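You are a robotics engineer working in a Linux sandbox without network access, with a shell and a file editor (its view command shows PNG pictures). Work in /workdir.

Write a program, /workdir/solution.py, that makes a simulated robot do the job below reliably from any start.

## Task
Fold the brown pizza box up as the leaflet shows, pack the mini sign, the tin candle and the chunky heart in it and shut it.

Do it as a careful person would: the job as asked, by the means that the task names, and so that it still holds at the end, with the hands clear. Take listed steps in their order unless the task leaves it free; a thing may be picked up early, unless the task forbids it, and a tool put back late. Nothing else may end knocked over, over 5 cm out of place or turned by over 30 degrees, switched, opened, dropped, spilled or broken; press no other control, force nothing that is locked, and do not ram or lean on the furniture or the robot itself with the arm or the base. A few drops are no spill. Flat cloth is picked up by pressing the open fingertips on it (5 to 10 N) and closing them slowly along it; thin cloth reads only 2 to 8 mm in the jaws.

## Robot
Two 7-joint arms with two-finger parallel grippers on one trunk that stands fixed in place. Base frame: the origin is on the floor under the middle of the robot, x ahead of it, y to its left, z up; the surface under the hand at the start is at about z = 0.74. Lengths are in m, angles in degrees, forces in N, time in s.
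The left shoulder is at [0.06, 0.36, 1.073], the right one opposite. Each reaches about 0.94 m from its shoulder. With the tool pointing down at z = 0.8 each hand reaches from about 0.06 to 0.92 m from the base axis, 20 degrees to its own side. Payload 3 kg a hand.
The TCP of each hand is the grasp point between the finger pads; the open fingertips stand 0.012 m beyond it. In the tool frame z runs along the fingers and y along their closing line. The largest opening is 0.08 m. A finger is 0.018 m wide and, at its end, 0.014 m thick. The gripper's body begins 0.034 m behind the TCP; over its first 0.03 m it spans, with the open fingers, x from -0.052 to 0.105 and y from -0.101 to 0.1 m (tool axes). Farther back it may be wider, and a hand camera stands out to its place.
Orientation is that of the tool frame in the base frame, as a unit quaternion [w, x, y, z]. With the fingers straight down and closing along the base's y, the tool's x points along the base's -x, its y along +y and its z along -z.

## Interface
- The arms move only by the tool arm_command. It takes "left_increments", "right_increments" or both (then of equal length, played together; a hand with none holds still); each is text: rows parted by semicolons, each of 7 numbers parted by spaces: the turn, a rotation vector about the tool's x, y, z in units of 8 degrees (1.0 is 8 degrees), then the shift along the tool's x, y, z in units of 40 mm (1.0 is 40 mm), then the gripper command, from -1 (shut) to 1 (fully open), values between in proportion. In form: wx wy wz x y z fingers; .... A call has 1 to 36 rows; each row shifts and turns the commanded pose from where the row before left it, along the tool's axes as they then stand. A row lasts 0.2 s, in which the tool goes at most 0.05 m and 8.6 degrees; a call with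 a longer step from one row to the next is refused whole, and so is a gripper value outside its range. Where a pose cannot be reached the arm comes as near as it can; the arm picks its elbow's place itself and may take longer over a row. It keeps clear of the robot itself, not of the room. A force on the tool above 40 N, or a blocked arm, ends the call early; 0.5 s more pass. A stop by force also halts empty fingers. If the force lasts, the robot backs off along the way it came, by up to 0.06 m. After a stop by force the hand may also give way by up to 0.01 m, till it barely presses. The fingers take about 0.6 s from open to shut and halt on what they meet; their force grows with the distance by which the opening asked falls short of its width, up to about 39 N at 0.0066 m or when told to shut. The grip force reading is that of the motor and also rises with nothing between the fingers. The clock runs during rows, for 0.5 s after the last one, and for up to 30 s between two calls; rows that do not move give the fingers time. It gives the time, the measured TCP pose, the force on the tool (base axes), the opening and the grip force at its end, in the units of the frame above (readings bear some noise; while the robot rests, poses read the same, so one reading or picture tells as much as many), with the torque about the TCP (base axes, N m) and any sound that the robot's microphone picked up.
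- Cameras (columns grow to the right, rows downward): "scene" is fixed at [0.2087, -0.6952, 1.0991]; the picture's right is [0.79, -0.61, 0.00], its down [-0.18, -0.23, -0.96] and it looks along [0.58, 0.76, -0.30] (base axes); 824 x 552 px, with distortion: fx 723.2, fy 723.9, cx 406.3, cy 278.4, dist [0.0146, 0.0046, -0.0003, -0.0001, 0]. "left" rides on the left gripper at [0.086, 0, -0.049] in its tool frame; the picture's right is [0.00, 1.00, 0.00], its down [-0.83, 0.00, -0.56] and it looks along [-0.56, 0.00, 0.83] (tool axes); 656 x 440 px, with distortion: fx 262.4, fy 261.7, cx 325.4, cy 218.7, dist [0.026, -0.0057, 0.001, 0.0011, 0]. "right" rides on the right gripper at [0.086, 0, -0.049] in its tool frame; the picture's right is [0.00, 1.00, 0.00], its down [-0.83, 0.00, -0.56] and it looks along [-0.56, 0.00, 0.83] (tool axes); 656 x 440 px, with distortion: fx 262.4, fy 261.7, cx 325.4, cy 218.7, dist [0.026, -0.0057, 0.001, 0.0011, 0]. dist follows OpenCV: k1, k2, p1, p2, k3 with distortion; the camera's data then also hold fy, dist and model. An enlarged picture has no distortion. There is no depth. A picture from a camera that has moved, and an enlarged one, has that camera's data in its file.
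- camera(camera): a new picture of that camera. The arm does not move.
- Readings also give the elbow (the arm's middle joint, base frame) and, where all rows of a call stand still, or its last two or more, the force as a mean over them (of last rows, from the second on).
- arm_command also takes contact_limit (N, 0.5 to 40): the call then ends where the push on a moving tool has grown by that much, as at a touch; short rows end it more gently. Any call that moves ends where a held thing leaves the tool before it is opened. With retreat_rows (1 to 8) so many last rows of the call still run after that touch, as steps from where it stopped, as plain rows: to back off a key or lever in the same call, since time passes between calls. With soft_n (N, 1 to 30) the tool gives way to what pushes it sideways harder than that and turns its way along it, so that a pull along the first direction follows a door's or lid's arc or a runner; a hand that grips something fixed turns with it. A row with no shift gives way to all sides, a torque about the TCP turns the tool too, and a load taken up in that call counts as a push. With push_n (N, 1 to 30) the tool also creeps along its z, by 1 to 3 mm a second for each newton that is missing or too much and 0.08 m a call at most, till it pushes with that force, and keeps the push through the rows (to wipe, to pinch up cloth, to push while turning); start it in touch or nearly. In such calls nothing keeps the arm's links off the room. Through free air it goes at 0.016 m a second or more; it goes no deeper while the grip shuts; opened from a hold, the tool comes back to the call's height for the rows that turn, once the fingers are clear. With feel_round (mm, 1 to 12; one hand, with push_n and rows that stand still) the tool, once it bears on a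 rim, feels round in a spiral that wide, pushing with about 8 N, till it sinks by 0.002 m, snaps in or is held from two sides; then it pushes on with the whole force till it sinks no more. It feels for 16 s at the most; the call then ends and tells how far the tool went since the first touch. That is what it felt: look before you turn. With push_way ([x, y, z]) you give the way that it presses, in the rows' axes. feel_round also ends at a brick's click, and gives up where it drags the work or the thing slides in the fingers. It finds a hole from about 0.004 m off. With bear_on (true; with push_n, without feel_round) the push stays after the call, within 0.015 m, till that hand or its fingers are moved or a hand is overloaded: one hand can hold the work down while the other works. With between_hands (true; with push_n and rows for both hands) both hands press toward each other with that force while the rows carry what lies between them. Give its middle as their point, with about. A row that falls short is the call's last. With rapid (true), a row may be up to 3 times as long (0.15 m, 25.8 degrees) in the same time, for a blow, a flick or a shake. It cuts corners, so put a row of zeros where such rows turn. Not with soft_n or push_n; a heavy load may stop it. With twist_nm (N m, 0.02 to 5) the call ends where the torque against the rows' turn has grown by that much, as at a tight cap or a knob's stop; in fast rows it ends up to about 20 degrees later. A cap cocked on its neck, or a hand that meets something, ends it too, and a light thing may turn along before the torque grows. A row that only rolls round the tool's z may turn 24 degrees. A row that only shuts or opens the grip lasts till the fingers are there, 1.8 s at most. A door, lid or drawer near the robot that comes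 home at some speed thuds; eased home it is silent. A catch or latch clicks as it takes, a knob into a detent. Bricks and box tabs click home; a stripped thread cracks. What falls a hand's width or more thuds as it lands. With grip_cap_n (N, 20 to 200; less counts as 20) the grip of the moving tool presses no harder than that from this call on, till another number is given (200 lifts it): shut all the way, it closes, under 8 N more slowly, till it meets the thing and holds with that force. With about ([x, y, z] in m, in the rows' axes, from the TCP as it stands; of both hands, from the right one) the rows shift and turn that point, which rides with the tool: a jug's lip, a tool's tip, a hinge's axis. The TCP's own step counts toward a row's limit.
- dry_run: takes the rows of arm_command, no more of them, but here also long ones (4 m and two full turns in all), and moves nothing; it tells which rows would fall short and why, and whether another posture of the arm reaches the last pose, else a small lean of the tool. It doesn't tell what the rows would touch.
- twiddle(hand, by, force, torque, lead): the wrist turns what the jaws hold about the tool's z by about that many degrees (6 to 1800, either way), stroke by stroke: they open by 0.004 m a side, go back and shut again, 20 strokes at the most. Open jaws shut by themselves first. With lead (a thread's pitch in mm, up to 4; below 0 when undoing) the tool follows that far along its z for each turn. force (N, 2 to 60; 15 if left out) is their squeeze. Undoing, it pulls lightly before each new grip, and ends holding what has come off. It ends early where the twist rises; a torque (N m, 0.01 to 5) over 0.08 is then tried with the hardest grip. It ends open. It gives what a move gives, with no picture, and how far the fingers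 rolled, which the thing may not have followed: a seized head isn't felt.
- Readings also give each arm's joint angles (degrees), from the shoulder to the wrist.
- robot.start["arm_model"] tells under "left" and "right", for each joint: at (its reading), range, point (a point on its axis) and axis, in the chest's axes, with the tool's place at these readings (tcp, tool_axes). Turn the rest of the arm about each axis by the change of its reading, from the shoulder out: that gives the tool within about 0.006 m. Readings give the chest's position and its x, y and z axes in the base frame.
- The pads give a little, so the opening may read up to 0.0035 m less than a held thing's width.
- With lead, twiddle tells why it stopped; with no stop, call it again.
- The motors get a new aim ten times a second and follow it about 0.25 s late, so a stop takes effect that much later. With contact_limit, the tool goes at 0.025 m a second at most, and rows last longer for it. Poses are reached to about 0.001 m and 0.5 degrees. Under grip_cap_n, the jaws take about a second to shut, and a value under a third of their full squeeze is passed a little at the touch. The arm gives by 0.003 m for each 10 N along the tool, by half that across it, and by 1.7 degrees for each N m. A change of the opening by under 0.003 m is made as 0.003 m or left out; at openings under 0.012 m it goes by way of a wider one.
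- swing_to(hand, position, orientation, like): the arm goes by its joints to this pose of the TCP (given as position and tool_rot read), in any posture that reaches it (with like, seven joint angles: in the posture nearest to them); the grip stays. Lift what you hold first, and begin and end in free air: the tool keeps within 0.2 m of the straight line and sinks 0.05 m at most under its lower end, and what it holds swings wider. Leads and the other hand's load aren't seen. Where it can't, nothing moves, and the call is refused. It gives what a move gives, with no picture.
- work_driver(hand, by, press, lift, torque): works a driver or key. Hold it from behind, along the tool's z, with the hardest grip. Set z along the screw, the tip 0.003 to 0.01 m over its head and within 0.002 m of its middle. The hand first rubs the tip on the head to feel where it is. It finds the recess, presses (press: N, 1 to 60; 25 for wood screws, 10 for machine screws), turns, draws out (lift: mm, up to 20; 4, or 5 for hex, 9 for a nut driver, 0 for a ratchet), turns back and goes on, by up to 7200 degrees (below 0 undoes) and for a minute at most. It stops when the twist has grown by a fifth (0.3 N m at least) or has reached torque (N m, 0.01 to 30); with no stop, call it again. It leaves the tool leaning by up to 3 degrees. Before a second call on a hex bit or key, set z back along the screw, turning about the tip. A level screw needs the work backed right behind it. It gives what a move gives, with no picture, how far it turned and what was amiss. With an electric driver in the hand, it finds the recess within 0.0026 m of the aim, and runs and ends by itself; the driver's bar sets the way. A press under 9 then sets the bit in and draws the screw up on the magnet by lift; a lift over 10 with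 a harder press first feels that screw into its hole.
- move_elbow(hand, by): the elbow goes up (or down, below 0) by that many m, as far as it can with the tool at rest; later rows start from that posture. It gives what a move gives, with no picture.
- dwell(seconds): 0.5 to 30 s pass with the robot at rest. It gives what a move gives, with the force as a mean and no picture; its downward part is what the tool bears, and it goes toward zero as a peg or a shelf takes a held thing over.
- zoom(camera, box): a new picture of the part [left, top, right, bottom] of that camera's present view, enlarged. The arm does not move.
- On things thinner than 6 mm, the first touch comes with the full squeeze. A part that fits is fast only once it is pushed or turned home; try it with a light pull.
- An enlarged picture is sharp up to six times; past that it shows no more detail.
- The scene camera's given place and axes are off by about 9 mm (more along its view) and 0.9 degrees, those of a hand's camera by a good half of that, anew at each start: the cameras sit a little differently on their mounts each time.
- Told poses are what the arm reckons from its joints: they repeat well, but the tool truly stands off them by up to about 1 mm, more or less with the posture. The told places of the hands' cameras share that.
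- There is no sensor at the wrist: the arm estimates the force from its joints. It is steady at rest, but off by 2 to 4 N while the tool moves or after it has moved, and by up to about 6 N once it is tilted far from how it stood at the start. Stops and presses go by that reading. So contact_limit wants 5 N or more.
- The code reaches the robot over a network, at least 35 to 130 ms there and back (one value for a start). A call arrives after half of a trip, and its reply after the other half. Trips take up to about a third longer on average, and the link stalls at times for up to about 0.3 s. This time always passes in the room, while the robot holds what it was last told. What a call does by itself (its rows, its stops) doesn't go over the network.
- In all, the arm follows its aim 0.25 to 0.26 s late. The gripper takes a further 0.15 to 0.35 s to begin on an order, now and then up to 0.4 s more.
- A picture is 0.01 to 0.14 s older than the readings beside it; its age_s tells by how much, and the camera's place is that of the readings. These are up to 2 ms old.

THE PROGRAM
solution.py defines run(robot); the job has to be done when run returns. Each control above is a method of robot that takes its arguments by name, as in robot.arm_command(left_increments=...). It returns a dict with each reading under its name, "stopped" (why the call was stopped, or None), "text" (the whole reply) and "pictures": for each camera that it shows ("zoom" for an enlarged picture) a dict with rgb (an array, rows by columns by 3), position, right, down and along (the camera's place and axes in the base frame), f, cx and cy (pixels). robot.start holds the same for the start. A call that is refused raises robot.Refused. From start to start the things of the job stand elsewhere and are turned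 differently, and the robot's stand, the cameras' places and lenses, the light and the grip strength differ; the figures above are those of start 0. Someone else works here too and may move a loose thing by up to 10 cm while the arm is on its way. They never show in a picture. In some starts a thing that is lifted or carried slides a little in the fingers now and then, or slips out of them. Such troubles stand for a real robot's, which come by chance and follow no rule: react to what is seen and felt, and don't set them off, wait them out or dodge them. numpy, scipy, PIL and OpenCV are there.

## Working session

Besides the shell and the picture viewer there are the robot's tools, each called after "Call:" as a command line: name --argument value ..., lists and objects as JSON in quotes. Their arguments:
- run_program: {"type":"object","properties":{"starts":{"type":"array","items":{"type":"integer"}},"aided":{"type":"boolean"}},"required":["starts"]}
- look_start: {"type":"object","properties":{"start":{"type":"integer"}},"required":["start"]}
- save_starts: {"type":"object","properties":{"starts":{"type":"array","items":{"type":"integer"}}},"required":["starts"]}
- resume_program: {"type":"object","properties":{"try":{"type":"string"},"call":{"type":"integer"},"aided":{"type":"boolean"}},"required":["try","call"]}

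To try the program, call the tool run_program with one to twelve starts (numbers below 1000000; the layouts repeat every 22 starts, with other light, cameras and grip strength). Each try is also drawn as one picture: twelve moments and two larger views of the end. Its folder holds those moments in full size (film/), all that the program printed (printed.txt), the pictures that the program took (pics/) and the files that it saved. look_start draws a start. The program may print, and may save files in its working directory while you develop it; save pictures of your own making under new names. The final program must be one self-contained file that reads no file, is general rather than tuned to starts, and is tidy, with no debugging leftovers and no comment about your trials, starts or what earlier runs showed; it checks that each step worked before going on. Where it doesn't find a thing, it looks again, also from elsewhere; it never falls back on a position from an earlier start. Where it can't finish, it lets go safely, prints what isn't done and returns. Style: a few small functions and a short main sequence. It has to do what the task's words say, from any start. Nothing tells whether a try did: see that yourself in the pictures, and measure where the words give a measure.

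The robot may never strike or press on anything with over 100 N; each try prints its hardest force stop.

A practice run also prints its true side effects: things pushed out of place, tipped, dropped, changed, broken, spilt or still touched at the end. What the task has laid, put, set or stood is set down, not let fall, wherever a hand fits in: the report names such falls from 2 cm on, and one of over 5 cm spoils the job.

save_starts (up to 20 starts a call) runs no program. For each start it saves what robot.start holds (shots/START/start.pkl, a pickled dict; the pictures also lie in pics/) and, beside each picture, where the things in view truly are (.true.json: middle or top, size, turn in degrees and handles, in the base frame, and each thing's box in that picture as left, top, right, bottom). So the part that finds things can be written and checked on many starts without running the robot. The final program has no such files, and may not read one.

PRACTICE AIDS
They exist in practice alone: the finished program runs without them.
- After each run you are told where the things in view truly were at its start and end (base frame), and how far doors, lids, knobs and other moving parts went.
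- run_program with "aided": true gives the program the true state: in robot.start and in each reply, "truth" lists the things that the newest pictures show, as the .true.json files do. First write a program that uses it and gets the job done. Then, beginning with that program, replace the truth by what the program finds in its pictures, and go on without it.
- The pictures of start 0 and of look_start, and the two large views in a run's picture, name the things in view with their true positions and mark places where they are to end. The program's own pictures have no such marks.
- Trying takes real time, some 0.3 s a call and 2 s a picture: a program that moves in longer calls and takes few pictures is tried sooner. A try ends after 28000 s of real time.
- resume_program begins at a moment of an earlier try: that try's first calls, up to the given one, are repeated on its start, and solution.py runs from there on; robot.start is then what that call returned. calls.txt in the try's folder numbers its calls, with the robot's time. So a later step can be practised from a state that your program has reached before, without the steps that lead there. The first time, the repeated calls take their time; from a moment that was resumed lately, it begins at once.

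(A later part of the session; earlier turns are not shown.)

```bash
cd /workdir; cat dev/mk; cat dev/lib2.py; cat dev/dbg.py
```

```text
cat /workdir/dev/lib2.py /workdir/dev/dbg.py /workdir/dev/steps.py - > /workdir/solution.py
import cv2
import numpy as np
from scipy.spatial.transform import Rotation as Rot

TOP = 740.0
DOWN = np.diag([-1.0, 1.0, -1.0])
STILL = (None, None, None)


def vec(*a):
    return np.array(a, float)


def sin(a):
    return np.sin(np.radians(a))


def cos(a):
    return np.cos(np.radians(a))


def turn(x, y, z):
    return Rot.from_rotvec(np.radians([x, y, z])).as_matrix()


def attitude(heading, lean_x=0, lean_y=0):
    """Tool pointing down, its camera toward `heading`, its wrist leaning toward +x and +y."""
    return turn(-lean_y, lean_x, 0) @ turn(0, 0, heading - 180) @ DOWN


class Frame:
    """A level frame on the table."""

    def __init__(self, x, y, yaw):
        self.o, self.yaw, self.R = vec(x, y, TOP), yaw, turn(0, 0, yaw)

    def at(self, x, y, z=0):
        return self.o + self.R @ vec(x, y, z)

    def local(self, p):
        return (p - self.o) @ self.R

    def sub(self, x, y, yaw):
        return Frame(*self.at(x, y)[:2], self.yaw + yaw)

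    def tool(self, x, y, z, heading, lean=(0, 0), width=80, point=(0, 0, 12)):
        """The hand's pose that puts `point` of the tool at x, y, z."""
        R = self.R @ attitude(heading, *lean)
        return self.at(x, y, z) - R @ vec(*point), R, width


class Hand:
    """One arm. It keeps track of the commanded pose, which the rows are relative to."""

    def __init__(self, robot, name):
        self.robot, self.name, self.last = robot, name, robot.start
        self.w = self.width
        self.sync()

    def read(self, key):
        return np.array(self.last[self.name + '_' + key])

    @property
    def width(self):
        return float(self.read('width')) * 1000

    @property
    def force(self):
        return self.read('wrist_force')

    def pose(self):
        return self.read('position') * 1000, Rot.from_quat(self.read('tool_rot')[[1, 2, 3, 0]]).as_matrix()

    def sync(self):
        self.p, self.R = self.pose()
        self.crept = False

    def point(self, x=0, y=0, z=12):
        p, R = self.pose()
        return p + R @ vec(x, y, z)

    def angles(self, R):
        """Heading (within the wrist's range) and lean of an attitude."""
        up = -R[:, 2]
        lean = np.degrees(up[:2] / np.sinc(np.arccos(np.clip(up[2], -1, 1)) / np.pi))
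        x = turn(lean[1], -lean[0], 0) @ R[:, 0]
        low = -70 if self.name == 'left' else 70
        return vec((np.degrees(np.arctan2(x[1], x[0])) - low) % 360 + low, *lean)

    def rows(self, way, step, swing):
        rows = []
        for p, R, w in way:
            p0, a0 = self.p, self.angles(self.R)
            p, a = (p0 if p is None else p), (a0 if R is None else self.angles(R))
            self.w = self.w if w is None else w
            n = max(1, int(np.ceil(max(np.linalg.norm(p - p0) / step, np.linalg.norm(a - a0) / swing) - 1e-6)))
            for t in np.arange(1, n + 1) / n:
                q, S = p0 + t * (p - p0), attitude(*(a0 + t * (a - a0)))
                spin = np.degrees(Rot.from_matrix(self.R.T @ S).as_rotvec())
                rows.append([*spin / 8, *(q - self.p) @ self.R / 40, np.clip(self.w / 40 - 1, -1, 1)])
                self.p, self.R = q, S
        return rows

    def go(self, *way, step=40, swing=7.5, push=None, **options):
        """Move through the poses (position, attitude, opening); False if the arm did not get there."""
        if push is not None:
            self.crept = True
            options.update(push_n=float(np.linalg.norm(push)), push_way=list(push @ self.R / np.linalg.norm(push)))
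        rows = self.rows(way, step, swing)
        for i in range(0, len(rows), 36):
            text = ';'.join(' '.join('%.5f' % v for v in row) for row in rows[i:i + 36])
            self.last = self.robot.arm_command(**{self.name + '_increments': text}, **options)
            if self.last['stopped']:
                print('   STOP', self.name, self.last['stopped'][:110])
                self.sync()
                return False
        if not self.crept and np.linalg.norm(self.pose()[0] - self.p) > 6 + np.linalg.norm(self.force):
            print('   SHORT', self.name, self.pose()[0] - self.p)
            self.sync()
            return False
        return True

    def shift(self, d, w=None, **options):
        return self.go((self.p + d, None, w), **options)

    def press(self, force, **options):
        return self.go(*[STILL] * 4, push=vec(0, 0, -force), **options)

    def leave(self, d, w=None):
        """Go clear of what the hand bears on."""
        self.go((self.p + d, None, w), STILL, step=25)
        self.sync()

    def side(self):
        return 1 if self.name == 'left' else -1

    def enter(self, pose, height=70, aside=60):
        """Come to the pose from above and from the hand's own side."""
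        p, R, w = pose
        z = max(p[2] + 15, TOP + height)
        return self.go((vec(*self.p[:2], max(self.p[2], z)), None, None), (vec(p[0], p[1] + aside * self.side(), z), R, w),
                       (vec(*p[:2], z), R, w), pose)

    def retire(self, height=120, aside=150):
        return self.go((vec(*self.p[:2], max(self.p[2], TOP + 70)), None, None), (vec(self.p[0], self.p[1] + aside * self.side(), TOP + height), None, None))


def rect(x0, x1, y0, y1):
    return [(x0, y0), (x1, y0), (x1, y1), (x0, y1)]


# The blank's panels: parent, a point of the crease, the way outward from it, and the outline when flat.
PANELS = {'base': (None, None, None, rect(-86.6, 86.6, -91.5, 91.5)),
          'FW': ('base', (0, 91.5), (0, 1), rect(-85, 85, 91.5, 139.7)),
          'WT': ('FW', (0, 139.7), (0, 1), rect(-83.5, 83.5, 139.7, 146.4)),
          'IW': ('WT', (0, 146.4), (0, 1), rect(-82, 82, 146.4, 191.5)),
          'BW': ('base', (0, -91.5), (0, -1), rect(-85, 85, -139.7, -91.5)),
          'LID': ('BW', (0, -139.7), (0, -1), rect(-82, 82, -312.5, -139.7)),
          'FLAP': ('LID', (0, -312.5), (0, -1), [(-76, -312.5), (76, -312.5), (65.5, -351.7), (-65.5, -351.7)])}
for n, s in (('f', 1), ('n', -1)):
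    PANELS[n + 'S'] = ('base', (86.6 * s, 0), (s, 0), rect(86.6 * s, 134.6 * s, -88.2, 88.2))
    PANELS[n + 'FE'] = (n + 'S', (0, 88.2), (0, 1), rect(90 * s, 133 * s, 88.2, 147))
    PANELS[n + 'BE'] = (n + 'S', (0, -88.2), (0, -1), rect(90 * s, 133 * s, -143, -88.2))
    PANELS[n + 'W'] = ('LID', (82 * s, 0), (s, 0), [(82 * s, -305), (122.3 * s, -290), (122.3 * s, -192), (82 * s, -146)])


def folded(name, angles):
    """Turn and shift that take a panel from the flat blank to its place at these crease angles."""
    parent, point, out, _ = PANELS[name]
    if parent is None:
        return np.eye(3), np.zeros(3)
    R, o = turn(*(angles.get(name, 0) * vec(out[1], -out[0], 0))), vec(*point, 1.5)
    Rp, tp = folded(parent, angles)
    return Rp @ R, Rp @ (o - R @ o) + tp
np.set_printoptions(precision=1, suppress=True, linewidth=170)
def true_box(truth):
    T = {t['name'][16:]: t for t in truth if t['name'].startswith('brown')}
    A, B = [], []
    def add(a, b): A.append(a); B.append(vec(*b[:2]) * 1000)
    if '' in T: add((0, 0), T['']['centre'])
    for n, a in (('right side', (-86.6, 0)), ('left side', (86.6, 0)), ('front wall', (0, 91.5)), ('back wall', (0, -91.5))):
        if n in T: add(a, T[n]['pivot'])
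    if len(A) < 2: return None
    A, B = np.array(A), np.array(B); a, b = A - A.mean(0), B - B.mean(0)
    yaw = np.degrees(np.arctan2((a[:, 0] * b[:, 1] - a[:, 1] * b[:, 0]).sum(), (a * b).sum()))
    return Frame(*(B.mean(0) - turn(0, 0, yaw)[:2, :2] @ A.mean(0)), yaw)
SHORT = {'left side':'fS','right side':'nS','left front ear':'fFE','right front ear':'nFE','left back ear':'fBE','right back ear':'nBE','front wall':'FW','wall top':'WT','inner wall':'IW','back wall':'BW','lid':'LID','left lid wing':'fW','right lid wing':'nW','lid flap':'FLAP'}
SEEN = {}
def peek(robot, tag, hand=None, cams=('scene',), B=None):
    T = sum((robot.camera(camera=c)['truth'] for c in cams), [])
    A = {SHORT[t['name'][16:]]: t['now'] for t in T if 'now' in t}
    N = true_box(T); b = [t for t in T if t['name'] == 'brown pizza box']
    print(tag, '|', ' '.join('%s=%.0f' % (k, A[k]) for k in SHORT.values() if k in A and abs(A[k] - SEEN.get(k, 0)) > 0.9), '|', N and '%.1f %.1f %.1f' % (*N.o[:2], N.yaw), b and b[0]['tilt'] or '',
          '' if hand is None else '| tip %s F %s w %.1f' % ((B or N).local(hand.point()), hand.force @ (B or N).R, hand.width))
    SEEN.update({k: v for k, v in A.items() if abs(v - SEEN.get(k, 0)) > 0.9})
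    return N, {**SEEN, **A}
```

```bash
cd /workdir; cat dev/steps.py; ls runs | tail -20
```

```text
def hold(hand, F, x, y, heading, lean=0, width=80, z=3, force=28):
    pose = F.tool(x, y, z + 3 + 9 * sin(abs(lean)), heading, (lean * cos(heading), lean * sin(heading)), width)
    ok = hand.enter(pose) and hand.press(6)
    out = hand.p[:2] - (60, 360 * hand.side())
    back = vec(*out, 0) / np.linalg.norm(out) * -0.11 * (force - 6)
    ok = ok and hand.go((hand.p + back, None, None), STILL, STILL, STILL, push=vec(0, 0, -force), bear_on=True)
    print('  hold', F.local(hand.point()), hand.force @ F.R)
    return ok

def on_face(r, angle):
    return vec(r * cos(angle) + 1.5 * sin(angle), 1.5 + r * sin(angle) - 1.5 * cos(angle))

class Pusher:
    """The outer finger's pad of a hand, working at a crease. The frame's x points outward from the crease."""
    def __init__(self, hand, crease, v, heading, lean, lean0=3, width0=80):
        self.hand, self.C, self.v, self.lean0, self.width0 = hand, crease, v, lean0, width0
        self.A = attitude(heading, lean * cos(heading), lean * sin(heading))
        self.corner, self.side = 9 * np.sign(lean), np.sign(self.A[0, 1])
    def pose(self, u, z, lean=None, width=None):
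        lean, width = lean or self.lean0, width or self.width0
        R = self.C.R @ turn(0, lean, 0) @ self.A
        return self.C.at(u, self.v, z) - R @ vec(self.corner, self.side * width / 2, 12), R, width
    def where(self):
        return self.C.local(self.hand.point(self.corner, self.side * self.hand.width / 2))
    def rep(self, tag):
        peek(self.hand.robot, '  %s pad %s F %s' % (tag, self.where(), self.hand.force @ self.C.R))

def bite(P, length, N):
    """Set the pad against the panel's edge, its tip on the table, and push. Gives the tip's height."""
    hand = P.hand
    hand.go(P.pose(length + 4, 5))
    hand.press(4)
    z = P.where()[2]
    hand.shift(vec(0, 0, 0.8)); print('  touch %.1f' % z, P.where(), hand.force @ P.C.R)
    hand.go(*[STILL] * 7, push=P.C.R @ vec(-N, 0, 0))
    print('  bite', P.where(), hand.force @ P.C.R)
    return z

def lift_edge(P, length, N=15, rise=20):
    hand, C = P.hand, P.C
    hand.enter(P.pose(length + 4, 5))
    bite(P, length, N)
    a = np.degrees(np.arcsin(rise / length))
    p = hand.p
    hand.go(*[(p + C.R @ vec(length * (cos(t) - 1), 0, length * sin(t)), None, None) for t in np.linspace(0, a, 6)[1:]])
    P.rep('lifted')
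    hand.leave(C.R @ vec(22, 0, 0))

def fold_up(hand, crease, v, heading, lean, length, top, over=False, lean_top=22, width_top=45, N=15, lean0=3, width0=80):
    P = Pusher(hand, crease, v, heading, lean, lean0, width0)
    lean0, lap0, squeeze = (20, 12, (3, 0)) if over else (lean0, 4, (0, -N / 3))
    def at(a):
        lean, width = np.interp(a, (40, 135), (lean0, lean_top)), np.interp(a, (45, 100), (width0, width_top))
        lap = np.interp(a, (35, 70), (lap0, 8))
        u, z = on_face(length, a) - lap * vec(sin(lean), cos(lean)) if a < 90 - lean else on_face(length - lap, a)
        p, R, w = P.pose(u - np.interp(a, (35, 90), squeeze), z, lean, width)
        return p + offset, R, w
    offset = 0
    if over:
        hand.enter(P.pose(length + 8, -12, lean0)); hand.go(at(0), step=8)
    else:
        lift_edge(P, length, N)
        bite(P, length, N)
        offset = hand.p - at(4)[0]
    hand.go(*[at(a) for a in np.arange(8, 50, 5)]); P.rep('45')
    hand.go(*[at(a) for a in np.linspace(53, top, 14)], STILL); P.rep('top')
    hand.go(*[at(a) for a in np.linspace(top, 100, 5)])
    hand.leave(crease.R @ vec(25, 0, 25))
    hand.retire()

def release(hand):
    hand.leave(vec(0, 0, 70)); hand.retire()

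def sides(robot, L, R, B):
    L.retire(150)
    hold(R, B, -30, -30, 235, 20)
    fold_up(L, B.sub(86.6, 0, 0), 70, 90, 15, 48, 160)
    release(R); B, A = peek(robot, 'far side')
    hold(L, B, 20, 55, 90)
    fold_up(R, B.sub(-86.6, 0, 180), 80, 90, 20, 48, 160, True)
    release(L); B, A = peek(robot, 'near side')
    return B

def together(L, R, ways, step=40, swing=7.5, **options):
    """Both hands through the same number of poses, one row each."""
    rows = [h.rows(w, 1e3, 1e3) for h, w in zip((L, R), ways)]
    for i in range(0, len(rows[0]), 36):
        text = {h.name + '_increments': ';'.join(' '.join('%.5f' % v for v in row) for row in r[i:i + 36]) for h, r in zip((L, R), rows)}
        L.last = R.last = L.robot.arm_command(**text, **options)
        if L.last['stopped']:
            print('   STOP both', L.last['stopped'][:110]); L.sync(); R.sync()
            return False
    return True

def drag(L, R, B, T, force=6, step=5):
    spots = ((L, 0, 30, 180, (-15, 12)), (R, 0, -220, 180, (-15, -12)))
    for hand, x, y, heading, lean in spots:
        hand.enter(B.tool(x, y, 12, heading, lean, width=0))
        hand.press(force)
    n = int(max(np.linalg.norm(B.at(x, y) - T.at(x, y)) for _, x, y, *_ in spots) / step) + 2
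    F = [Frame(*(B.o + t * (T.o - B.o))[:2], B.yaw + t * (T.yaw - B.yaw)) for t in np.arange(1, n + 1) / n]
    together(L, R, [[(hand.p + f.at(x, y) - B.at(x, y), None, None) for f in F] for hand, x, y, *_ in spots], push_n=force)
    print('  drag F', L.force, R.force)
    together(L, R, [[(h.p + vec(0, 0, z), None, None) for z in (15, 40, 40)] for h in (L, R)]); L.sync(); R.sync()

def ear_way(B, A, ear, heading, lean, top=150, reach=44, z=25):
    """Poses in which the shut fingers just touch the ear's outer face, as it swings in."""
    s, e = np.sign(PANELS[ear][3][0][0]), PANELS[ear][2][1]
    T = attitude(heading, *lean)
    corners = np.array([T @ vec(a, b, -c) for a in (9, -9) for b in (14, -14) for c in (0, 25)])
    way = []
    for a in (-45, *np.linspace(-10, top, 17)):
        R, t = folded(ear, {**A, ear: a})
        P, n = R @ vec(111 * s, (88.2 + reach) * e, 0) + t, -R[:, 2]
        tip, level = vec(*P[:2], z), vec(*n[:2], 0)
        tip -= level * ((tip + corners - P) @ n).min() / (level @ n)
        way.append(B.tool(*tip, heading, lean, 0))
    return way

def fold_ear(hand, B, A, ear, heading, lean, top=150):
    way = ear_way(B, A, ear, heading, lean, top)
    hand.enter(way[0], height=90, aside=0)
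    hand.go(*way[1:10]); peek(hand.robot, '  mid', hand, B=B)
    hand.go(*way[10:], STILL); peek(hand.robot, '  top', hand, B=B)
    hand.go(*way[-2:7:-2]); hand.shift(vec(0, 0, 65))

def strip_point(wall, kink, r=191.5):
    """Where a point of the inner wall's outer face is, with the strip raised by `wall` and bent by `kink`."""
    inner = min(14, kink / 2)
    R, t = folded('IW', {'FW': wall, 'WT': kink - inner, 'IW': inner})
    return R @ vec(0, r, 0) + t

def crease_front(L, R, B):
    hold(R, B, 0, -62, 270)
    P = Pusher(L, B.sub(0, 91.5, 90), 0, 90, 0)
    L.enter(P.pose(104, 5))
    for stages in (((4, 8), (7, 22), (9, 33)), ((4, 12), (10, 26), (16, 38), (22, 50), (28, 58))):
        bite(P, 100, 13)
        p = L.p - B.R @ strip_point(0, 4 if len(stages) > 3 else 0)
        L.go(*[(p + B.R @ strip_point(*stage), None, None) for stage in stages], step=4)
        stage = stages[-1]
        L.go((p + B.R @ strip_point(stage[0] * 0.6, stage[1] * 0.6), None, None), step=8); L.leave(B.R @ vec(0, 25, 0))
    P.rep('rest')

def nudge(R, B, s, y=-60):
    def at(x, z): return B.tool(s * (x + 14), y, z, 270, (0, -8), 0)
    R.go(at(112, 75), at(112, 34)); R.go(at(87.5, 34), STILL, step=5)
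    peek(R.robot, '  pushed', R, B=B)
    R.go(at(95, 34), step=3); R.go(at(112, 34), at(112, 75))

def roll_front(L, R, B, w=28, lean=18):
    rep = lambda t: peek(L.robot, '  ' + str(t), L, B=B)
    def at(y, z): return B.tool(0, y, z, 180, (0, lean), w, (0, -w / 2 - 14, 10))
    def curl(wall, kink, lap=13):
        return at(*(strip_point(wall, kink) - lap * vec(0, sin(lean), cos(lean)) if wall + kink < 90 - lean else strip_point(wall, kink, 191.5 - lap))[1:])
    L.shift(vec(0, 0, 40)); L.go(at(195, 70)); L.go(at(190, 27))
    L.go(*[curl(*stage) for stage in ((10, 32), (18, 45), (30, 58), (45, 65), (62, 70), (76, 78), (80, 85))], step=4); rep('over')
    R.leave(vec(0, 0, 75)); rep('free')
    for s in (-1, 1):
        nudge(R, B, s); rep('nudged')
    R.retire()
    def pad(y, z, lean, w): return B.tool(0, y, z, 180, (0, lean), w, (0, w / 2, 12))
    for y, z in ((99, 44), (96, 40), (94, 35), (93, 28), (93, 16)):
        if not L.go(pad(y, z, lean, w), step=3): return rep('stop')
        rep((y, z))
    L.go(pad(93, 16, 0, w), swing=3); rep('upright')
    for width in (20, 13, 0):
        L.go(pad(93, 16, 0, max(width, 9))[:2] + (width,), STILL, STILL, STILL); print(L.last['text'][-200:] if 'click' in L.last['text'] else ''); rep('shut %d' % width)
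    L.go((None, None, 30), STILL, STILL); L.shift(vec(0, 0, 60)); rep('end')

def front_ears(robot, L, R, B, top=150):
    A={'fS':84,'nS':84}
    hold(R,B,0,-175,270)
    for ear in ('fFE','nFE'):
        fold_ear(L,B,A,ear,90,(0,15),top); B,_=peek(robot,ear)
    L.retire(); release(R); return B


TRAY = {'fS': 89, 'nS': 89}
def seat_tabs(L, B):
    hold(L, B, 0, 85.5, 90, z=52); print([l for l in L.last['text'].split('\n') if 'heard' in l])

def back_ears(robot, L, R, B):
    for ear in ('fBE', 'nBE'):
        fold_ear(R, B, TRAY, ear, 270, (-10, -20), 150); peek(robot, ear)
    R.retire(); release(L)

def wings(robot, L, R, B, top=180):
    hold(L, B, -20, -203, 141, 22, 60)
    fold_up(R, B.sub(82, 0, 0), -271, 270, 18, 40.3, top)
    release(L); B, A = peek(robot, 'far wing')
    hold(L, B, 18, -167, 88, 22, 65)
    fold_up(R, B.sub(-82, 0, 180), 270, 90, 10, 40.3, top, True)
    release(L); B, A = peek(robot, 'near wing')
    return flap(robot, L, R, B)

def flap(robot, L, R, B):
    hold(L, B, -15, -178, 88, 22)
    fold_up(R, B.sub(0, -312.5, -90), 15, 270, -18, 39.2, 150, lean_top=26, width_top=36, lean0=7, width0=40)
    release(L); B, A = peek(robot, 'flap')
    return B

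class Blade(Pusher):
    """The flank of the shut fingers, the camera outward."""
    def __init__(self, hand, crease, v):
        self.hand, self.C, self.v = hand, crease, v
    def pose(self, u, z, lean=0, width=0):
        return self.C.tool(u, self.v, z, 0, (lean, 0), 0, (-9, 0, 12))
    def where(self):
        return self.C.local(self.hand.point(-9, 0))

def flap(robot, L, R, B, top=176):
    hold(L, B, 0, -178, 98, 19)
    P = Blade(R, B.sub(0, -312.5, -90), 25); length, N = 39.2, 15
    def at(a):
        lean = np.interp(a, (8, 55), (0, 20))
        lap = np.interp(a, (35, 70), (4, 8))
        u, z = on_face(length, a) - lap * vec(sin(lean), cos(lean)) if a < 90 - lean else on_face(length - lap, a)
        p, R, w = P.pose(u - np.interp(a, (35, 90), (0, -N / 3)), z + np.interp(a, (150, 170), (0, 1)), lean)
        return p + offset, R, w
    offset = 0
    lift_edge(P, length, N)
    bite(P, length, N)
    offset = R.p - at(4)[0]
    R.go(*[at(a) for a in np.arange(8, 50, 5)]); P.rep('45')
    R.go(*[at(a) for a in np.linspace(53, top, 14)], STILL); P.rep('top')
    R.go(*[at(a) for a in np.linspace(top, 100, 5)])
    R.leave(P.C.R @ vec(25, 0, 25)); R.retire()
    release(L); B, A = peek(robot, 'flap')
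    return B

def lid_point(total, r=312.5, back=90):
    wall = min(back, total - min(12, total / 2))
    R, t = folded('LID', {'BW': wall, 'LID': total - wall})
    return R @ vec(0, -r, 0) + t

def lid_pose(B, a, x=0, back=90):
    lean = np.interp(a, (10, 60), (0, 20))
    lap = np.interp(a, (25, 60), (0, 14))
    p = lid_point(a, 314) - lap * vec(0, -sin(lean), cos(lean)) if a < 90 - lean else lid_point(a, 314 - lap, back)
    return B.tool(x, *p[1:], 270, (0, -lean), 0, (-9, 0, 12))

def raise_back(robot, L, R, B):
    L.enter(B.tool(0, 88, 25, 180, width=36), 90, 0); L.go((None, None, 0), STILL, STILL, STILL, STILL); L.press(10, bear_on=True)
    P = Blade(R, B.sub(0, -91.5, -90), 0)
    R.enter(P.pose(226.5, 5)); bite(P, 222.5, 8)
    off = R.p - lid_pose(B, 0)[0]
    def at(a):
        p, A, w = lid_pose(B, a)
        return p + off + B.R @ vec(0, np.interp(a, (30, 60), (0, -3)), 0), A, w
    for lo, hi in ((0, 30), (30, 66), (66, 108)):
        R.go(*[at(a) for a in np.arange(lo, hi, 3) + 3]); peek(robot, '  up %d' % hi, R, B=B)
    R.go(*[at(a) for a in np.arange(102, 44, -6)]); R.leave(B.R @ vec(0, -25, 0))
    L.go((None, None, 36), STILL, STILL); release(L)

def shut(robot, L, R, B):
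    def tuck(y, z): return B.tool(35, y, z, 90, (0, 38), 0, (-9, 0, 12))
    L.enter(tuck(94.5, 42), 100, 60)
    R.go(lid_pose(B, 45, -25))
    for lo, hi in ((45, 99), (99, 135), (135, 156)):
        R.go(*[lid_pose(B, a, -25) for a in np.arange(lo, hi, 3) + 3]); peek(robot, '  over %d' % hi, R, B=B)
    L.go(tuck(97, 64))
    R.go(*[lid_pose(B, a, -25) for a in (159, 162, 164.5)]); peek(robot, '  near', R, B=B)
    L.go(tuck(80, 64), step=5); peek(robot, '  tucked', L, B=B)
    R.go(*[lid_pose(B, a, -25) for a in (166, 168, 170, 172)]); peek(robot, '  in', R, B=B)
    L.go(tuck(130, 80)); L.retire()
    R.go(*[lid_pose(B, a, -25) for a in (174, 176, 178, 180)], STILL); peek(robot, '  shut', R, B=B); print([l for l in R.last['text'].split('\n') if 'heard' in l])
    R.press(8); peek(robot, '  pressed', R, B=B); print([l for l in R.last['text'].split('\n') if 'heard' in l])
    R.go((R.p + vec(0, 0, 15), None, None), step=3); peek(robot, '  eased', R, B=B)
    R.go((R.p + vec(0, 0, 60), None, None), step=10); peek(robot, '  eased', R, B=B)
045_start6
046_start6
047_start6
048_start6
049_start6
050_start6
051_start6
052_start6
053_start6
054_start6
055_start6
056_start6
057_start6
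058_start6
059_start6
060_start6
061_start6
062_start6
063_start6
064_start6
```

```bash
cd /workdir; cat runs/064_start6/printed.txt; tail -30 runs/064_start6/calls.txt; ls runs/064_start6 runs/064_start6/pics | head -60; cat dev/mont.py; cat dev/c4.py; cat dev/opt.py; cat dev/world.py
```

```text
begin | fS=89 nS=89 fBE=76 nBE=80 FW=89 WT=91 IW=88 FLAP=91 | 552.6 102.8 0.2  
  touch 0.4 [227.4  -1.    0.4] [-1.7  0.2  1.3]
  bite [220.8   0.1   0.5] [ 8.4 -0.8  1.7]
  up 30 | FW=90 IW=90 BW=11 LID=21 fW=92 nW=91 FLAP=92 | 554.2 104.4 0.2  | tip [   0.5 -293.3  100.1] F [-1.9 -4.3  1.8] w 0.0
  up 66 | LID=11 FLAP=91 | 554.4 102.6 0.3  | tip [   0.5 -193.   183.2] F [-0.2  0.8  0.4] w 0.0
  up 108 | BW=-1 | 554.2 102.6 0.2  | tip [  0.4 -48.6 199.8] F [-0.8  0.7 -0.7] w 0.0
back | FW=89 WT=89 | 554.4 102.4 0.3  
  over 99 |  | 554.4 102.4 0.3  | tip [-23.7 -78.5 204. ] F [-0.6  1.4 -0.6] w 0.0
  over 135 |  | 554.4 102.4 0.3  | tip [-23.2  12.  160.8] F [-0.2  1.  -0.2] w 0.0
  over 156 |  | 554.4 102.4 0.3  | tip [-23.6  46.2 112.5] F [-0.7  0.5  0. ] w 0.0
  near |  | 554.4 102.4 0.3  | tip [-22.6  54.4  90. ] F [0.1 1.2 1.2] w 0.0
  tucked |  | 554.4 102.4 0.3  | tip [35.2 87.4 57.8] F [ 0.8  1.4 -1.1] w 0.0
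  in |  | 554.4 102.4 0.3  | tip [-23.2  59.1  70.1] F [-0.8  0.5  0.2] w 0.0
  shut |  | 554.4 102.4 0.3  | tip [-23.5  61.2  47.7] F [-1.4  1.5 -0.2] w 0.0
[]
  pressed |  | 554.4 102.4 0.3  | tip [-23.2  61.1  34.8] F [-0.9  2.   0.1] w 0.0
[]
  eased |  | 554.4 102.4 0.3  | tip [-23.4  60.9  49.4] F [-0.9  1.4 -0.5] w 0.0
  eased |  | 554.4 102.4 0.3  | tip [-23.4  60.4 109.3] F [-0.9  1.1  0.1] w 0.0
251 365.7 s arm_command
252 367.3 s arm_command
253 368.7 s arm_command
254 370.3 s arm_command
255 370.4 s camera
256 374.8 s arm_command
257 375.8 s arm_command
258 380.0 s arm_command
259 380.1 s camera
260 383.1 s arm_command
261 383.2 s camera
262 385.3 s arm_command
263 385.4 s camera
264 386.2 s arm_command
265 387.4 s arm_command
266 387.5 s camera
267 388.9 s arm_command
268 389.0 s camera
269 390.4 s arm_command
270 390.6 s camera
271 391.6 s arm_command
272 393.2 s arm_command
273 394.8 s arm_command
274 394.9 s camera
275 396.3 s arm_command
276 396.4 s camera
277 398.1 s arm_command
278 398.1 s camera
279 400.1 s arm_command
280 400.2 s camera
runs/064_start6:
calls.txt
film
film.png
pics
printed.txt
solution.py

runs/064_start6/pics:
280_scene.json
280_scene.png
281_scene.json
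281_scene.png
291_scene.json
291_scene.png
293_scene.json
293_scene.png
295_scene.json
295_scene.png
301_scene.json
301_scene.png
305_scene.json
305_scene.png
307_scene.json
307_scene.png
309_scene.json
309_scene.png
312_scene.json
312_scene.png
314_scene.json
314_scene.png
316_scene.json
316_scene.png
320_scene.json
320_scene.png
322_scene.json
322_scene.png
324_scene.json
324_scene.png
326_scene.json
326_scene.png
import sys,cv2,numpy as np
def mont(files,out,cols=3,w=660,labels=None):
    ims=[]
    for i,f in enumerate(files):
        im=cv2.imread(f) if isinstance(f,str) else f
        s=w/im.shape[1]
        im=cv2.resize(im,None,fx=s,fy=s,interpolation=cv2.INTER_AREA if s<1 else cv2.INTER_CUBIC)
        l=labels[i] if labels else (f[-40:] if isinstance(f,str) else str(i))
        cv2.putText(im,l,(5,18),0,0.55,(0,0,0),3);cv2.putText(im,l,(5,18),0,0.55,(0,255,255),1)
        ims.append(im)
    h=max(i.shape[0] for i in ims)
    rows=(len(ims)+cols-1)//cols
    M=np.zeros((rows*h,cols*w,3),np.uint8)
    for i,im in enumerate(ims):
        M[i//cols*h:i//cols*h+im.shape[0],i%cols*w:i%cols*w+im.shape[1]]=im[:,:w]
    cv2.imwrite(out,M)
if __name__=='__main__':
    mont(sys.argv[4:],sys.argv[1],int(sys.argv[2]),int(sys.argv[3]))
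from c3 import *
A={**A0,'fBE':76,'nBE':76,'fW':91,'nW':91}
def way(B,v,lat,lt):
    C=B.sub(0,-312.5,-90)
    return [(a,C.tool(*np.insert(on_face(34,a),1,v),0,(l,lat*(1 if a else 0.5)),0,(-9,0,12))) for a,l in ((0,0),(30,lt/2),(60,lt),(110,lt),(172,lt))]
def f(x):
    T=[]
    for edge in (450,560):
        B=Frame(edge+100,100,0); h=holder(B,x[0],x[1],x[2],x[3],80)
        T+=[score(B,{**A,'FLAP':a},h,p,edge) for a,p in way(B,x[4],x[5],x[6])]
    W=worst(T); W['off']=(55-abs(x[0]-x[4]),)
    return W
for seed in (0,1):
  report('flap','hx hy psi lean v lat lt',search(f,(-35,-195,60,10,-35,-20,5),(35,-178,120,24,35,20,20),n=30,it=14,seed=seed))
from world import *
from kin import frames,jac,LO,HI
import sys
def ik6(h,p,R):
    """natural posture: joint 3 at +8"""
    s=1 if h=='right' else -1
    w=p/1000-0.207*R[:,2]; az=np.degrees(np.arctan2(w[1]+.36*s,w[0]-.06))*s
    psi=np.degrees(np.arctan2(R[1,0],R[0,0])); lo=-70 if h=='left' else 70; psi=(psi-lo)%360+lo
    q=np.array([az-8,35,8,100,0,45,az-s*(psi-180)]);idx=[0,1,3,4,5,6]
    for _ in range(25):
        F=frames(h,q);E=R@F[7][:3,:3].T
        e=np.r_[p/1000-F[7][:3,3],0.15*np.array([E[2,1]-E[1,2],E[0,2]-E[2,0],E[1,0]-E[0,1]])]
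        if np.linalg.norm(e)<1e-3: break
        J=jac(h,F)[:,idx];J[3:]*=0.3
        d=np.degrees(J.T@np.linalg.solve(J@J.T+2e-4*np.eye(6),e)); q[idx]+=d*min(1,20/np.abs(d).max())
    return q,np.linalg.norm(e)*1000
def lowest(k): # lowest point of body/block/cam over the table (x>edge)
    out=[]
    for i in (8,9,10):
        g=k*N+i; m=M.geom_dataid[g]; V=M.mesh_vert[M.mesh_vertadr[m]:M.mesh_vertadr[m]+8]@D.geom_xmat[g].reshape(3,3).T+D.geom_xpos[g]; out.append(V*1000)
    return np.vstack(out)
def score(B,A,pl,pr,edge,cache={}):
    qs=[];T={}
    for h,p in (('left',pl),('right',pr)):
        key=(h,p[0].tobytes(),p[1].tobytes())
        if key not in cache:
            if len(cache)>50: cache.clear()
            cache[key]=ik6(h,*p[:2])
        q,e=cache[key]; qs.append(q); r,j=kin.slack(h,q); T[h[0]+'reach']=(r*0.7-e*3,); T[h[0]+'joint']=(j*2.5,)
    T['arms']=kin.gap(*qs,pl[2]/1000,pr[2]/1000)
    for k,h in enumerate('lr'):
        g=card_gap(B,A,k); T[h+'card']=(g[0]*2,)+g[1:]
        V=lowest(k); T[h+'table']=(2*np.maximum(V[:,2]-740,edge-20-V[:,0]).min(),); T[h+'leaf']=((edge+345+0.3*(V[:,2]-740)-V[:,0]).min()+10,)
    return T
def worst(Ts):
    W={}
    for T in Ts:
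        for k,v in T.items():
            if k not in W or v[0]<W[k][0]: W[k]=v
    return W
def soft(W): v=np.array([x[0] for x in W.values()],float); return -4*np.log(np.exp(-np.clip(v,-200,200)/4).sum())
def search(f,lo,hi,n=40,it=30,seed=0,x0=None):
    rng=np.random.default_rng(seed); lo,hi=vec(*lo),vec(*hi); mu=(lo+hi)/2 if x0 is None else vec(*x0); C=np.diag(((hi-lo)/3)**2+1e-9); best=(-1e9,)
    for _ in range(it):
        X=np.clip(rng.multivariate_normal(mu,C,n),lo,hi); S=[f(x) for x in X]; s=np.array([soft(w) for w in S]); o=np.argsort(-s)[:n//4]
        if s[o[0]]>best[0]: best=(s[o[0]],X[o[0]],S[o[0]])
        d=X[o]-mu; C=0.65*C+0.35*d.T@d/len(o); mu=X[o].mean(0)
    return best
def report(tag,names,b):
    print(tag,'%.0f'%b[0],' '.join(f'{n}={v:.0f}' for n,v in zip(names.split(),b[1])),'|',' '.join(f'{k}={v[0]:.0f}'+'/'.join(v[1:]) for k,v in sorted(b[2].items(),key=lambda kv:kv[1][0])[:5]),flush=True)
"""Offline clearance model: both arms + card panels (mm in, mm out)."""
import numpy as np, mujoco, kin
from scipy.spatial.transform import Rotation as Rot
from lib2 import turn, attitude, vec, Frame, sin, cos
# name: (parent, hinge point (flat X,Y), outward dir (flat), outline)
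def rect(x0,x1,y0,y1): return [(x0,y0),(x1,y0),(x1,y1),(x0,y1)]
PAN={'base':(None,None,None,rect(-86.6,86.6,-91.5,91.5)),
 'FW':('base',(0,91.5),(0,1),rect(-85,85,91.5,139.7)),'WT':('FW',(0,139.7),(0,1),rect(-83.5,83.5,139.7,146.4)),'IW':('WT',(0,146.4),(0,1),rect(-83,83,146.4,194.5)),
 'BW':('base',(0,-91.5),(0,-1),rect(-85,85,-139.7,-91.5)),'LID':('BW',(0,-139.7),(0,-1),rect(-82,82,-312.5,-139.7)),'FLAP':('LID',(0,-312.5),(0,-1),[(-76,-312.5),(76,-312.5),(65.5,-351.7),(-65.5,-351.7)])}
for n,s in (('f',1),('n',-1)):
    PAN[n+'S']=('base',(86.6*s,0),(s,0),rect(86.6*s,134.6*s,-88.2,88.2))
    PAN[n+'FE']=(n+'S',(0,88.2),(0,1),rect(90*s,133*s,88.2,147)); PAN[n+'BE']=(n+'S',(0,-88.2),(0,-1),rect(90*s,133*s,-143,-88.2))
    PAN[n+'W']=('LID',(82*s,0),(s,0),[(82*s,-305),(122.3*s,-290),(122.3*s,-192),(82*s,-146)])
def place(A):
    T={}
    for n,(par,h,d,_) in PAN.items():
        if par is None: T[n]=(np.eye(3),np.zeros(3)); continue
        R=turn(*(A.get(n,0)*vec(d[1],-d[0],0))); o=vec(*h,1.5); Rp,tp=T[par]; T[n]=(Rp@R,Rp@(o-R@o)+tp)
    return T
PARTS=[p for p in kin.PARTS]+[(7,'box',[.009,.007,.023],0,0)]*2
def build():
    x='';A=''
    def mesh(name,V):
        nonlocal x,A
        A+=f'<mesh name="{name}" vertex="{" ".join(str(c) for v in V for c in v)}"/>'; x+=f'<body mocap="true"><geom type="mesh" mesh="{name}"/></body>'
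    for h in 'lr':
        for i,(f,t,s,p,a) in enumerate(PARTS):
            if t=='box': mesh(f'{h}{i}',[np.array(s)*(a_,b_,c_) for a_ in (1,-1) for b_ in (1,-1) for c_ in (1,-1)])
            else: x+=f'<body mocap="true"><geom type="{t}" size="{" ".join(map(str,s))}"/></body>'
    for n,v in PAN.items(): mesh(n,[(a/1000,b/1000,z) for a,b in v[3] for z in (0,.003)])
    m=mujoco.MjModel.from_xml_string(f'<mujoco><asset>{A}</asset><worldbody>{x}</worldbody></mujoco>');return m,mujoco.MjData(m)
kin.M,kin.D=M,D=build();N=kin.N
def solve(h,pose,q=None):
    p,R,w=pose;p=p/1000
    if q is None:
        psi=np.degrees(np.arctan2(R[1,0],R[0,0])); lo=-70 if h=='left' else 70; psi=(psi-lo)%360+lo
        q,e=kin.travel(h,p+[0,0,.1],attitude(psi),spin=psi-180)
    return kin.travel(h,p,R,q)
def card_gap(B,A,k,parts=range(8,12),skip=()):
    for i,(n,(R,t)) in enumerate(place(A).items()):
        D.mocap_pos[2*N+i]=B.at(*t)/1000; D.mocap_quat[2*N+i]=Rot.from_matrix(B.R@R).as_quat()[[3,0,1,2]]
    mujoco.mj_kinematics(M,D); best=(999,)
    for i in parts:
        for j,n in enumerate(PAN):
            if n in skip: continue
            d=mujoco.mj_geomDistance(M,D,k*N+i,2*N+j,0.1,None)*1000
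            if d and d<best[0]: best=(round(d),kin.NAMES[i],n)
    return best
def check(B,A,pl,pr,ql=None,qr=None):
    ql,el=solve('left',pl,ql); qr,er=solve('right',pr,qr)
    g=kin.gap(ql,qr,pl[2]/1000,pr[2]/1000)
    sl,sr=kin.slack('left',ql),kin.slack('right',qr)
    return dict(arms=g,cl=card_gap(B,A,0),cr=card_gap(B,A,1),L=sl,R=sr),ql,qr
def show(tag,r): print(tag,' '.join(f'{k}={"/".join(map(str,v))}' for k,v in r.items()))
def swivel(h,q,pose,deg):
    """move the elbow along the null space; deg>0 = outward"""
    p,R,_=pose; s=1 if h=='left' else -1
    for _ in range(int(abs(deg)/2)):
        F=kin.frames(h,q); n=np.linalg.svd(kin.jac(h,F))[2][-1]
        F2=kin.frames(h,q+n*0.5); d=F2[3][:3,3]-F[3][:3,3]
        a=F[4][:3,3]-F[0][:3,3]; a/=np.linalg.norm(a); e=F[3][:3,3]-F[0][:3,3]; e-=a*(e@a); t=np.cross(e,a)*s/np.linalg.norm(e)
        q=q+n*0.5*np.radians(2*np.sign(deg))*np.linalg.norm(e)/(d@t); q,_=kin.ik(h,p/1000,R,q)
    return q
def pad(C,heading,u,v,z,w=80,lean=(3,0)):
    side=np.sign(attitude(heading)[0,1]); return C.tool(u,v,z,heading,lean,w,(0,side*w/2,12))
def holder(B,x,y,psi,lean=0,w=80): return B.tool(x,y,3+9*sin(abs(lean)),psi,(lean*cos(psi),lean*sin(psi)),w)
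```

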